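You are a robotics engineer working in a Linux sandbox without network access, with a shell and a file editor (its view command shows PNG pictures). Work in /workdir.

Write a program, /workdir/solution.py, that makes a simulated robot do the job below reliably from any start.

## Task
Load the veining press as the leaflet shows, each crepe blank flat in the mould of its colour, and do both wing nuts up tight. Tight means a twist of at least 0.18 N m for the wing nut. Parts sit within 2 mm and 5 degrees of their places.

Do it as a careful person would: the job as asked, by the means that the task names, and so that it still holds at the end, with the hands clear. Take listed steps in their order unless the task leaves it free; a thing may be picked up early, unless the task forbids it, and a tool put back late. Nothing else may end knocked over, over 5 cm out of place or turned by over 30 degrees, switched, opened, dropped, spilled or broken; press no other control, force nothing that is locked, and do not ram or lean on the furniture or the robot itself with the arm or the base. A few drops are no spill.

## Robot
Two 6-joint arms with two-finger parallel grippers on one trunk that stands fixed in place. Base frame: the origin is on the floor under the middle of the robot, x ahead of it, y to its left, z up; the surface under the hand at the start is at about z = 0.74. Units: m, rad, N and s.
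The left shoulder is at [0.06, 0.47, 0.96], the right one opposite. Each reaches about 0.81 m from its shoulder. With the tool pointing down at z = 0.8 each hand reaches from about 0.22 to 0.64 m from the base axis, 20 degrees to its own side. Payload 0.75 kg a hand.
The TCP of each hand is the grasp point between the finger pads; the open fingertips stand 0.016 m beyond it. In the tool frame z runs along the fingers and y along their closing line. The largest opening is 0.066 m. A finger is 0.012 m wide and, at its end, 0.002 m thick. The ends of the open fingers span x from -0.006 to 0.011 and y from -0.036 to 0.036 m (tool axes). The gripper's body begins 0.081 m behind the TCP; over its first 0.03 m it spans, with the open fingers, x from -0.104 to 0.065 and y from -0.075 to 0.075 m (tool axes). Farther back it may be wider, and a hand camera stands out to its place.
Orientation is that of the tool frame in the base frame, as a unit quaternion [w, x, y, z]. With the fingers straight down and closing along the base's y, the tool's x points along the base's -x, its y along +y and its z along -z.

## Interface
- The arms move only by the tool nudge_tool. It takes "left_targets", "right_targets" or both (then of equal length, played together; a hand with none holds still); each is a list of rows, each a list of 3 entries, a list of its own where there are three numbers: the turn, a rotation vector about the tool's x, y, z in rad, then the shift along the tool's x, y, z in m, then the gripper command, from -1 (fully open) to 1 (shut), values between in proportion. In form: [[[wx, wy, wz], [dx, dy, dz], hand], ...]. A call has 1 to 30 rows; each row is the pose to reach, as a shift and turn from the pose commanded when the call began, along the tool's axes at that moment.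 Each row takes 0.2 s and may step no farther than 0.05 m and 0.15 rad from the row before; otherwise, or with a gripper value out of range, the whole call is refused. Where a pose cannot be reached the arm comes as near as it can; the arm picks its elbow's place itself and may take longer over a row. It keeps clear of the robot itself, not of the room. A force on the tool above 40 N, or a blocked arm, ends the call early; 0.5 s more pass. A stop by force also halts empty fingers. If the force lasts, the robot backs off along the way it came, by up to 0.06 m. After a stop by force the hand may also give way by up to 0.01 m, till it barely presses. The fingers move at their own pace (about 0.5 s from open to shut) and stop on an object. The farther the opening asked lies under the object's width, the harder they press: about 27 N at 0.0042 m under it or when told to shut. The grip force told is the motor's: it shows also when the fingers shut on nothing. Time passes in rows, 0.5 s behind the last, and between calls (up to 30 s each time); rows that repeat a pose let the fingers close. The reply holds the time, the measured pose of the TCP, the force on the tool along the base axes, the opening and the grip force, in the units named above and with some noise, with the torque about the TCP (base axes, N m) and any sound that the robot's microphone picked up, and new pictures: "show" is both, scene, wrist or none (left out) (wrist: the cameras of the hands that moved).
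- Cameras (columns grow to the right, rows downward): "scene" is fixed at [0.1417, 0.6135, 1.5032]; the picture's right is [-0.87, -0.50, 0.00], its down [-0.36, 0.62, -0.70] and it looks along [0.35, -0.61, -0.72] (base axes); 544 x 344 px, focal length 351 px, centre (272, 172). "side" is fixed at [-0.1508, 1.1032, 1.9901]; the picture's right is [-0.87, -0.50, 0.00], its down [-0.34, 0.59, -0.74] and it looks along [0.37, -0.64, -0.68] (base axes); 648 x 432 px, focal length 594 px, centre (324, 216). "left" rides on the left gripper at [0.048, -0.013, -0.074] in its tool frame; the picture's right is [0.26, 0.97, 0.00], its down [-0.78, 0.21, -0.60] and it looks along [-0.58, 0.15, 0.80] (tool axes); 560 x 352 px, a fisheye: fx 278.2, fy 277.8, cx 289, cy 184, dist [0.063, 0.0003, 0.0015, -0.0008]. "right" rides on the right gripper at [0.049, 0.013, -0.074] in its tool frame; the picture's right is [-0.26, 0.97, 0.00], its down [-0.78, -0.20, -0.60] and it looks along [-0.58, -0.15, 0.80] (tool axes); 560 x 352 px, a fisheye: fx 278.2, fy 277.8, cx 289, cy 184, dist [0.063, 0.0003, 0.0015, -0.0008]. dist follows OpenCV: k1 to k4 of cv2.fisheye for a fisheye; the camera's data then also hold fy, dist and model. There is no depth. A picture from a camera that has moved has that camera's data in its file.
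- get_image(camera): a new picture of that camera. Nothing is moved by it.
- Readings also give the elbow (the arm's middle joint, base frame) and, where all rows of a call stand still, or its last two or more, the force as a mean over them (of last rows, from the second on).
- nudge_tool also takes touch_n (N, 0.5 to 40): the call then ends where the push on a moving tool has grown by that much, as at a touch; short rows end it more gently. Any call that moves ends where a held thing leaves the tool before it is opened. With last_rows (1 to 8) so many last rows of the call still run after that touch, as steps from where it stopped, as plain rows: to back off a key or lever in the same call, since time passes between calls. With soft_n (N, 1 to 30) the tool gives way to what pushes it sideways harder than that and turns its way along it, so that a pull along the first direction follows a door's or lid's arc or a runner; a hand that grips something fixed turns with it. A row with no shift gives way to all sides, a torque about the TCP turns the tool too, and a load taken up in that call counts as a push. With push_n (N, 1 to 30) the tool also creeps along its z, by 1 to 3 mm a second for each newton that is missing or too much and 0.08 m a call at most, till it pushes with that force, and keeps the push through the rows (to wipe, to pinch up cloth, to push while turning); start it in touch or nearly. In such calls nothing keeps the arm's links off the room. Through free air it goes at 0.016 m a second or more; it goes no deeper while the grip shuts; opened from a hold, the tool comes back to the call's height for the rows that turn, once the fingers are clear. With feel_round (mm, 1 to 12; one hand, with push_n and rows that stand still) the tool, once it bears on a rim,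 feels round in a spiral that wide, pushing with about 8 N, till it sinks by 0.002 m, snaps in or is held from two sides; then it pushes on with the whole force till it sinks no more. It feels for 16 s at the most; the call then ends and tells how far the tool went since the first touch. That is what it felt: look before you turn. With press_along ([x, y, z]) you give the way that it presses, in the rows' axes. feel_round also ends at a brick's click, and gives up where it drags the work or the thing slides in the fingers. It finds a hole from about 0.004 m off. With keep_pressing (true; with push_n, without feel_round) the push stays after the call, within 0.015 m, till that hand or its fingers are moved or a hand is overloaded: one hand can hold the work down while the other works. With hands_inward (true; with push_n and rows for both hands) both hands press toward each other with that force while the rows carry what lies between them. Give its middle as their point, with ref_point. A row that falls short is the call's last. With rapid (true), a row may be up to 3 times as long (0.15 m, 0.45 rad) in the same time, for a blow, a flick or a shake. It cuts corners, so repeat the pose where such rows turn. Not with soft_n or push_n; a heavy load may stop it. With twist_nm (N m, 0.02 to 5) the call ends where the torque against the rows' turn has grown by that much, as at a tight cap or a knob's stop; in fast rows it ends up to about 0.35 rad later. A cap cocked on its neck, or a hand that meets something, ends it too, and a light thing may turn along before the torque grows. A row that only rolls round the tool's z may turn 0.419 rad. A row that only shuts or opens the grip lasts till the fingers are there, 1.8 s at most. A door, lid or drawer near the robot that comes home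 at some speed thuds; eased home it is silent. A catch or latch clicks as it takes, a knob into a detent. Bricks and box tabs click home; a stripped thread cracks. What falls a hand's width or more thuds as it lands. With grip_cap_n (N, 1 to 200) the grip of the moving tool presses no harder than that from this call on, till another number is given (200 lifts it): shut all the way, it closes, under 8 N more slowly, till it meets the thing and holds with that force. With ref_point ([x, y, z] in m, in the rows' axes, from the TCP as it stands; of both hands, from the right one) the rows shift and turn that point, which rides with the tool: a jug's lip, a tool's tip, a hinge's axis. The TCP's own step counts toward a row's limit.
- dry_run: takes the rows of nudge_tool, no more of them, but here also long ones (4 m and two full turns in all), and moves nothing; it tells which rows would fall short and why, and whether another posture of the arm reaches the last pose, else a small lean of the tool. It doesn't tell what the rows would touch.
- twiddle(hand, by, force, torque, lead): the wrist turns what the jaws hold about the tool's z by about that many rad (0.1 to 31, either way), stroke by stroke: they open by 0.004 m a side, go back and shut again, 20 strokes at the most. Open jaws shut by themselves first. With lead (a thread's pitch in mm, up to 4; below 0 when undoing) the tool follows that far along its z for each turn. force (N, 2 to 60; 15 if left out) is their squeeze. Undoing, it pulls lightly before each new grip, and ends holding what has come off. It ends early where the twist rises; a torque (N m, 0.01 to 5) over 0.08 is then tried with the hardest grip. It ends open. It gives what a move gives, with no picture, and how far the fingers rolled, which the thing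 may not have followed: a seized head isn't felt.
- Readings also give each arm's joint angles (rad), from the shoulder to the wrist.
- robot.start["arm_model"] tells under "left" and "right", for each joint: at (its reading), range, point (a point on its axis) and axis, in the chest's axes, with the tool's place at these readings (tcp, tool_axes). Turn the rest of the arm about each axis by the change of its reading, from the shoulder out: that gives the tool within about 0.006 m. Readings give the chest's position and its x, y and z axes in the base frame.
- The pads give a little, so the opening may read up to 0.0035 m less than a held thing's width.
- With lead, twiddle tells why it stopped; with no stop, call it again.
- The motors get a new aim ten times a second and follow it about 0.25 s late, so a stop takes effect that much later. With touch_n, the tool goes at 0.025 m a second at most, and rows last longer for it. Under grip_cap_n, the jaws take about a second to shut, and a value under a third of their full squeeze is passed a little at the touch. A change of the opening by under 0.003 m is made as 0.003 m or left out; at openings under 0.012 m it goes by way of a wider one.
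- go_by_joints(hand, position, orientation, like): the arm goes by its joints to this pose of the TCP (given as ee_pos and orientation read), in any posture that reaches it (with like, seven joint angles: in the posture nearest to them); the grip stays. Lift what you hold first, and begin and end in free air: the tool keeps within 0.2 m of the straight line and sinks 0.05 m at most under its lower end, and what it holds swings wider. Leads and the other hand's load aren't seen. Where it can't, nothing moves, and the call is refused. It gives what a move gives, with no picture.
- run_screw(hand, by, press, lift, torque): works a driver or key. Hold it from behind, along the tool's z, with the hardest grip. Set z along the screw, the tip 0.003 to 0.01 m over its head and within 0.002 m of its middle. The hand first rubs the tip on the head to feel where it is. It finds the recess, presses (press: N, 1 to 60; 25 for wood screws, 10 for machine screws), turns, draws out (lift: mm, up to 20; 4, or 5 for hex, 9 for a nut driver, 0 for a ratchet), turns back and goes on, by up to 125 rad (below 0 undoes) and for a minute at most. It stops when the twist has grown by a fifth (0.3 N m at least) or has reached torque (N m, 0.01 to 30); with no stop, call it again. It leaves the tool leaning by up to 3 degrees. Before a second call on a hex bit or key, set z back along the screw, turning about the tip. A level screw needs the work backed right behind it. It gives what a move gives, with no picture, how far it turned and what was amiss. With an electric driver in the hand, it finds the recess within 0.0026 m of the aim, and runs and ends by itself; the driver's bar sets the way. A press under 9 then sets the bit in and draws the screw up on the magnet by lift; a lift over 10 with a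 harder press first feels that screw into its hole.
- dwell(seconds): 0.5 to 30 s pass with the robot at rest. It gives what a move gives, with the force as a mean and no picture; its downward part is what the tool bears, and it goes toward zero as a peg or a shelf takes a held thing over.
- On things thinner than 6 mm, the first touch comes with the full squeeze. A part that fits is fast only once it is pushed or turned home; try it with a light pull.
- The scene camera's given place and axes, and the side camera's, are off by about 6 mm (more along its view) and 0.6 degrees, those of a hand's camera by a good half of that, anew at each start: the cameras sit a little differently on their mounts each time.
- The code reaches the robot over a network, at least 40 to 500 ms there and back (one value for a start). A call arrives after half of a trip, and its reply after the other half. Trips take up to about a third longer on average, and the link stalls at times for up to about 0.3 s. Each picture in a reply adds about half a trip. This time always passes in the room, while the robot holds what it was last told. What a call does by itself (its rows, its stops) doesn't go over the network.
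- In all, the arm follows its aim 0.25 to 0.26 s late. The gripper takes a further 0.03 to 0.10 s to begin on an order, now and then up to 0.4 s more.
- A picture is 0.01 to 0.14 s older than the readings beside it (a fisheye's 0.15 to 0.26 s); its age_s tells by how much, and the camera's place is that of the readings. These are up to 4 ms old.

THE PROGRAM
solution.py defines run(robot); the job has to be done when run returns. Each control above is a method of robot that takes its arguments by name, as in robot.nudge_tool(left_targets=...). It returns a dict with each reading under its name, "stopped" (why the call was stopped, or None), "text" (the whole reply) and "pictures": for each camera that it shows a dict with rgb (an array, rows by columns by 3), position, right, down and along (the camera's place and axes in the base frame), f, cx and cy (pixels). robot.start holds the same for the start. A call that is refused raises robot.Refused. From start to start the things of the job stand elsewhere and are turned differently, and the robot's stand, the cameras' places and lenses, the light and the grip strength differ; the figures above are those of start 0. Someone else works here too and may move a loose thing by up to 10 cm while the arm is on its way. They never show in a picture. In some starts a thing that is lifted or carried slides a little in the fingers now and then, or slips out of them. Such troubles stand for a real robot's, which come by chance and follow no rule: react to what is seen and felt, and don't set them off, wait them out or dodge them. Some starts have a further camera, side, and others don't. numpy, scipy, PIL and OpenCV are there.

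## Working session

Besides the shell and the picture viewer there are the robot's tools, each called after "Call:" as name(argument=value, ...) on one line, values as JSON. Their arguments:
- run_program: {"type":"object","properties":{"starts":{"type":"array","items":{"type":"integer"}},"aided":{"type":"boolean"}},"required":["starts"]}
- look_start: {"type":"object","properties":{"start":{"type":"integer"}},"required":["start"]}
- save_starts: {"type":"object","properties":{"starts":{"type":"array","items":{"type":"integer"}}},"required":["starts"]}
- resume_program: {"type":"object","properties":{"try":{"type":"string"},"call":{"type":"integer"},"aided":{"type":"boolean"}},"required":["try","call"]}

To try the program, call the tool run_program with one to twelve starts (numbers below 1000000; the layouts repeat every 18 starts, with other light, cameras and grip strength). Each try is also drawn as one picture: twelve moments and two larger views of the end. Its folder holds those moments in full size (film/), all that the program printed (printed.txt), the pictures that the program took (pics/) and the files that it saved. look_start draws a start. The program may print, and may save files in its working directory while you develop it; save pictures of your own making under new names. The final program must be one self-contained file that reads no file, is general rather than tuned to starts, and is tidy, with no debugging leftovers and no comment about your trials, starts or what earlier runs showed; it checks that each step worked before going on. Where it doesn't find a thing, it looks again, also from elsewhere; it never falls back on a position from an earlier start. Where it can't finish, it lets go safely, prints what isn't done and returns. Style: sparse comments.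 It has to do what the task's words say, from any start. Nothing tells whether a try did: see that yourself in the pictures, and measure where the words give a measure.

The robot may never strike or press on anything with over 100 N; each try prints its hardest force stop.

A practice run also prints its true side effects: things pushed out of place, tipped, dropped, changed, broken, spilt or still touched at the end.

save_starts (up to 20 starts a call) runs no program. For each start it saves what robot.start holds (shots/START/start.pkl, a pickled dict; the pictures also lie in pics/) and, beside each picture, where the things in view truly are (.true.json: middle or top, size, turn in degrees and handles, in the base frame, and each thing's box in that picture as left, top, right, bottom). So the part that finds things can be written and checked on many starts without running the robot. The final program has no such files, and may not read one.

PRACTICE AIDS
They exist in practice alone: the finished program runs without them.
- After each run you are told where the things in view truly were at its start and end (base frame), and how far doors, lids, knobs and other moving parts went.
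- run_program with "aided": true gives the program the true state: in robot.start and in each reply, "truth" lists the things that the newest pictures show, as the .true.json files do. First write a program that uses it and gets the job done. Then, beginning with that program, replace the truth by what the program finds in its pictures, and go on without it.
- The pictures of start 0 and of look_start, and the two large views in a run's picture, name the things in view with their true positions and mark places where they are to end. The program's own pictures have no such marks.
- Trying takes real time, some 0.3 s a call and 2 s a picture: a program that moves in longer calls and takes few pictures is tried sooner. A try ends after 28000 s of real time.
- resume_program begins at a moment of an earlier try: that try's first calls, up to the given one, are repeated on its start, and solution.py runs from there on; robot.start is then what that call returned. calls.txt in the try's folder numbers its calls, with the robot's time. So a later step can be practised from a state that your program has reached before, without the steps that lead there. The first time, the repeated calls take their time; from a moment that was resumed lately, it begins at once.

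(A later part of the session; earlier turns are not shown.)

View /workdir/tmp/s76.png

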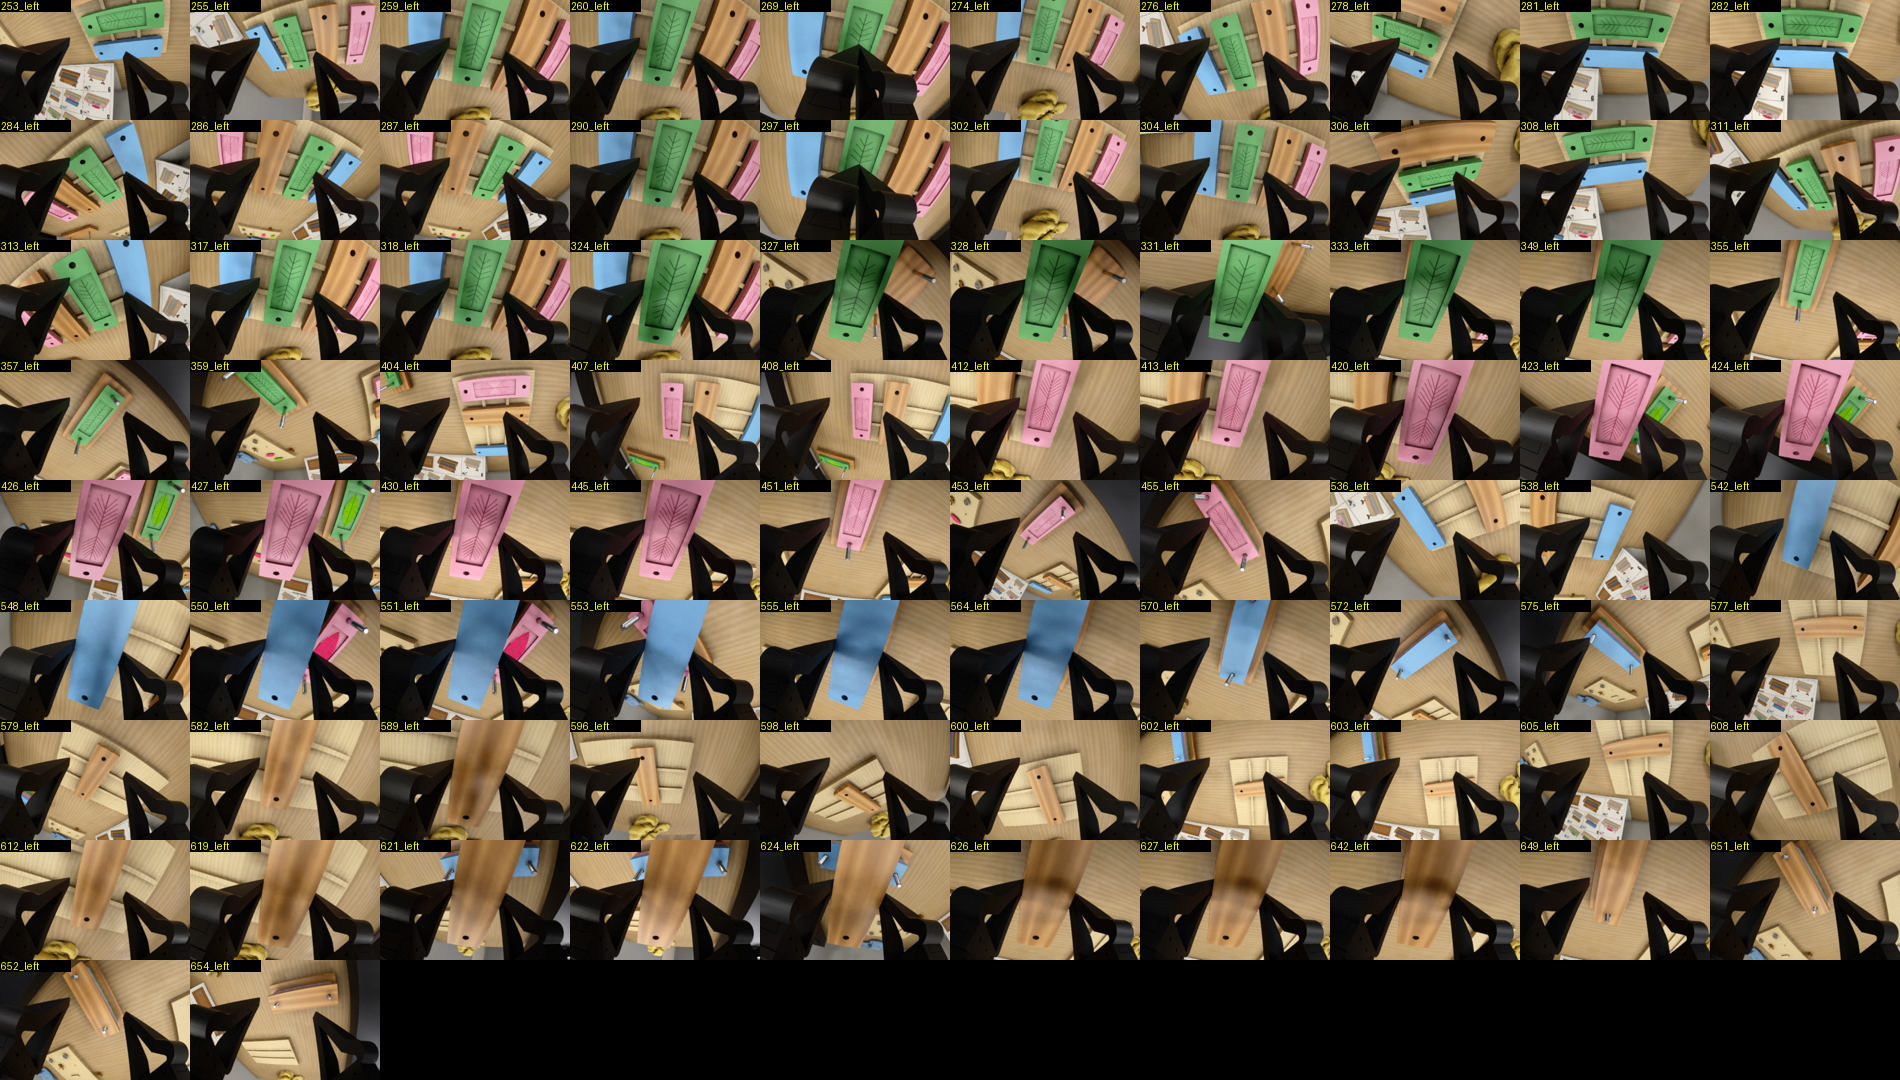

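View /workdir/tmp/s77.png

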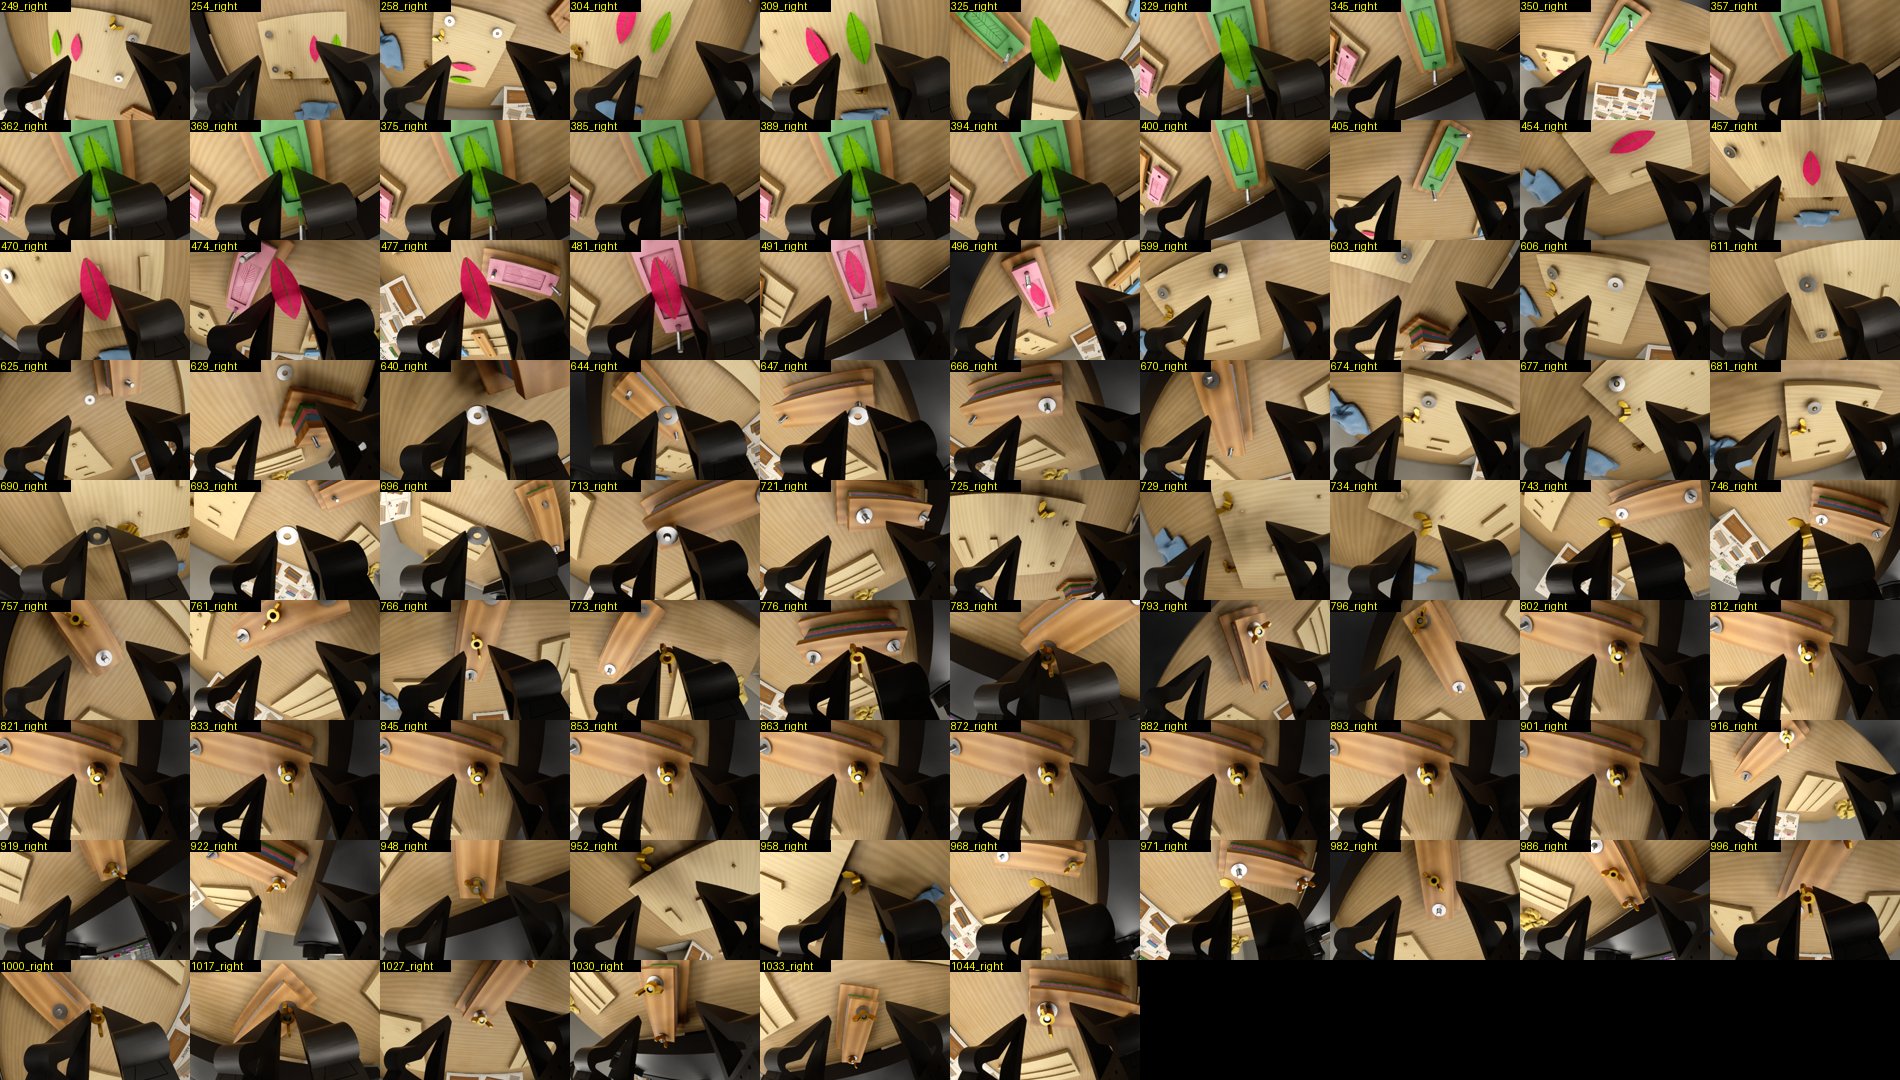

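View /workdir/tmp/s72.png

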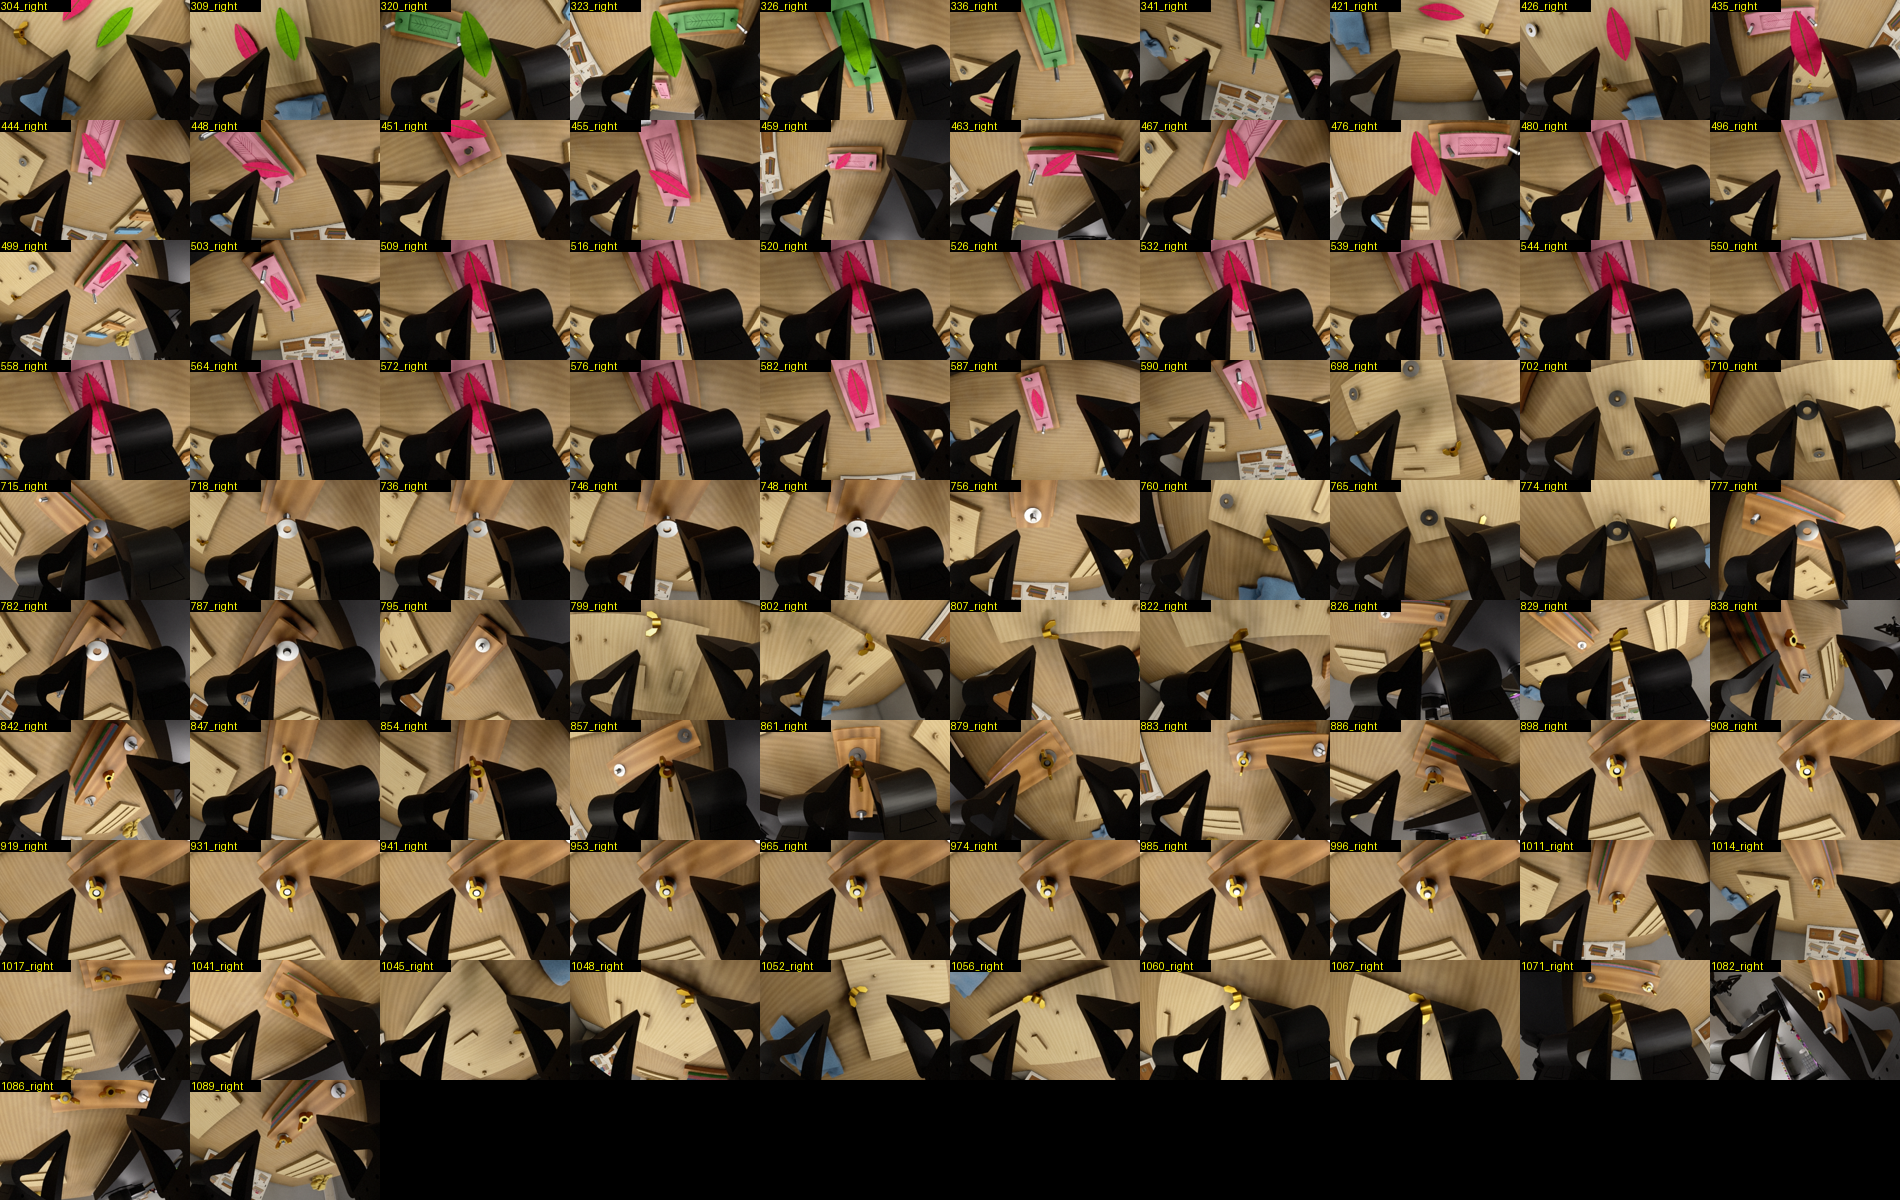

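```bash
cd /workdir && cmp solution.py runs/088_start81/solution.py && cmp solution.py runs/087_start66/solution.py && echo "same file as in the 16 tries"; grep -nE "open\(|pickle|truth|imwrite|np\.load|np\.save|dbg" solution.py; head -14 solution.py; sed -n '/def tighten/,/def do_up/p' solution.py
```

```text
same file as in the 16 tries
"""Loads the veining press in the leaflet's order and does both wing nuts up tight."""
import contextlib
import functools
import itertools

import cv2
import numpy as np
from scipy.spatial.transform import Rotation

TABLE, TABLE_EDGE = 0.74, 0.16
BOARD_TOP = TABLE + 0.018
LEAFLET_END, LEAFLET_NORMAL = np.array([0.74, -0.25, TABLE]), np.array([-0.81, 0, 0.58])
X, Y, Z = np.eye(3)

    def tighten(self, arm, pose):
        """Turns a seated nut on in small steps. Returns whether it is tight."""
        self.reach_round(arm, pose)
        self.take_hold(arm, pose, 13)
        most = 0
        for _ in range(16):
            arm.roll(0.07)
            most = max(most, arm.torque - self.idle_torque)
            if most > TIGHT:
                break
        arm.push(0)
        self.release(arm, TURNING_GAP)
        return most > TIGHT_ENOUGH

    def do_up(self, arm, stud, seated=False):
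```

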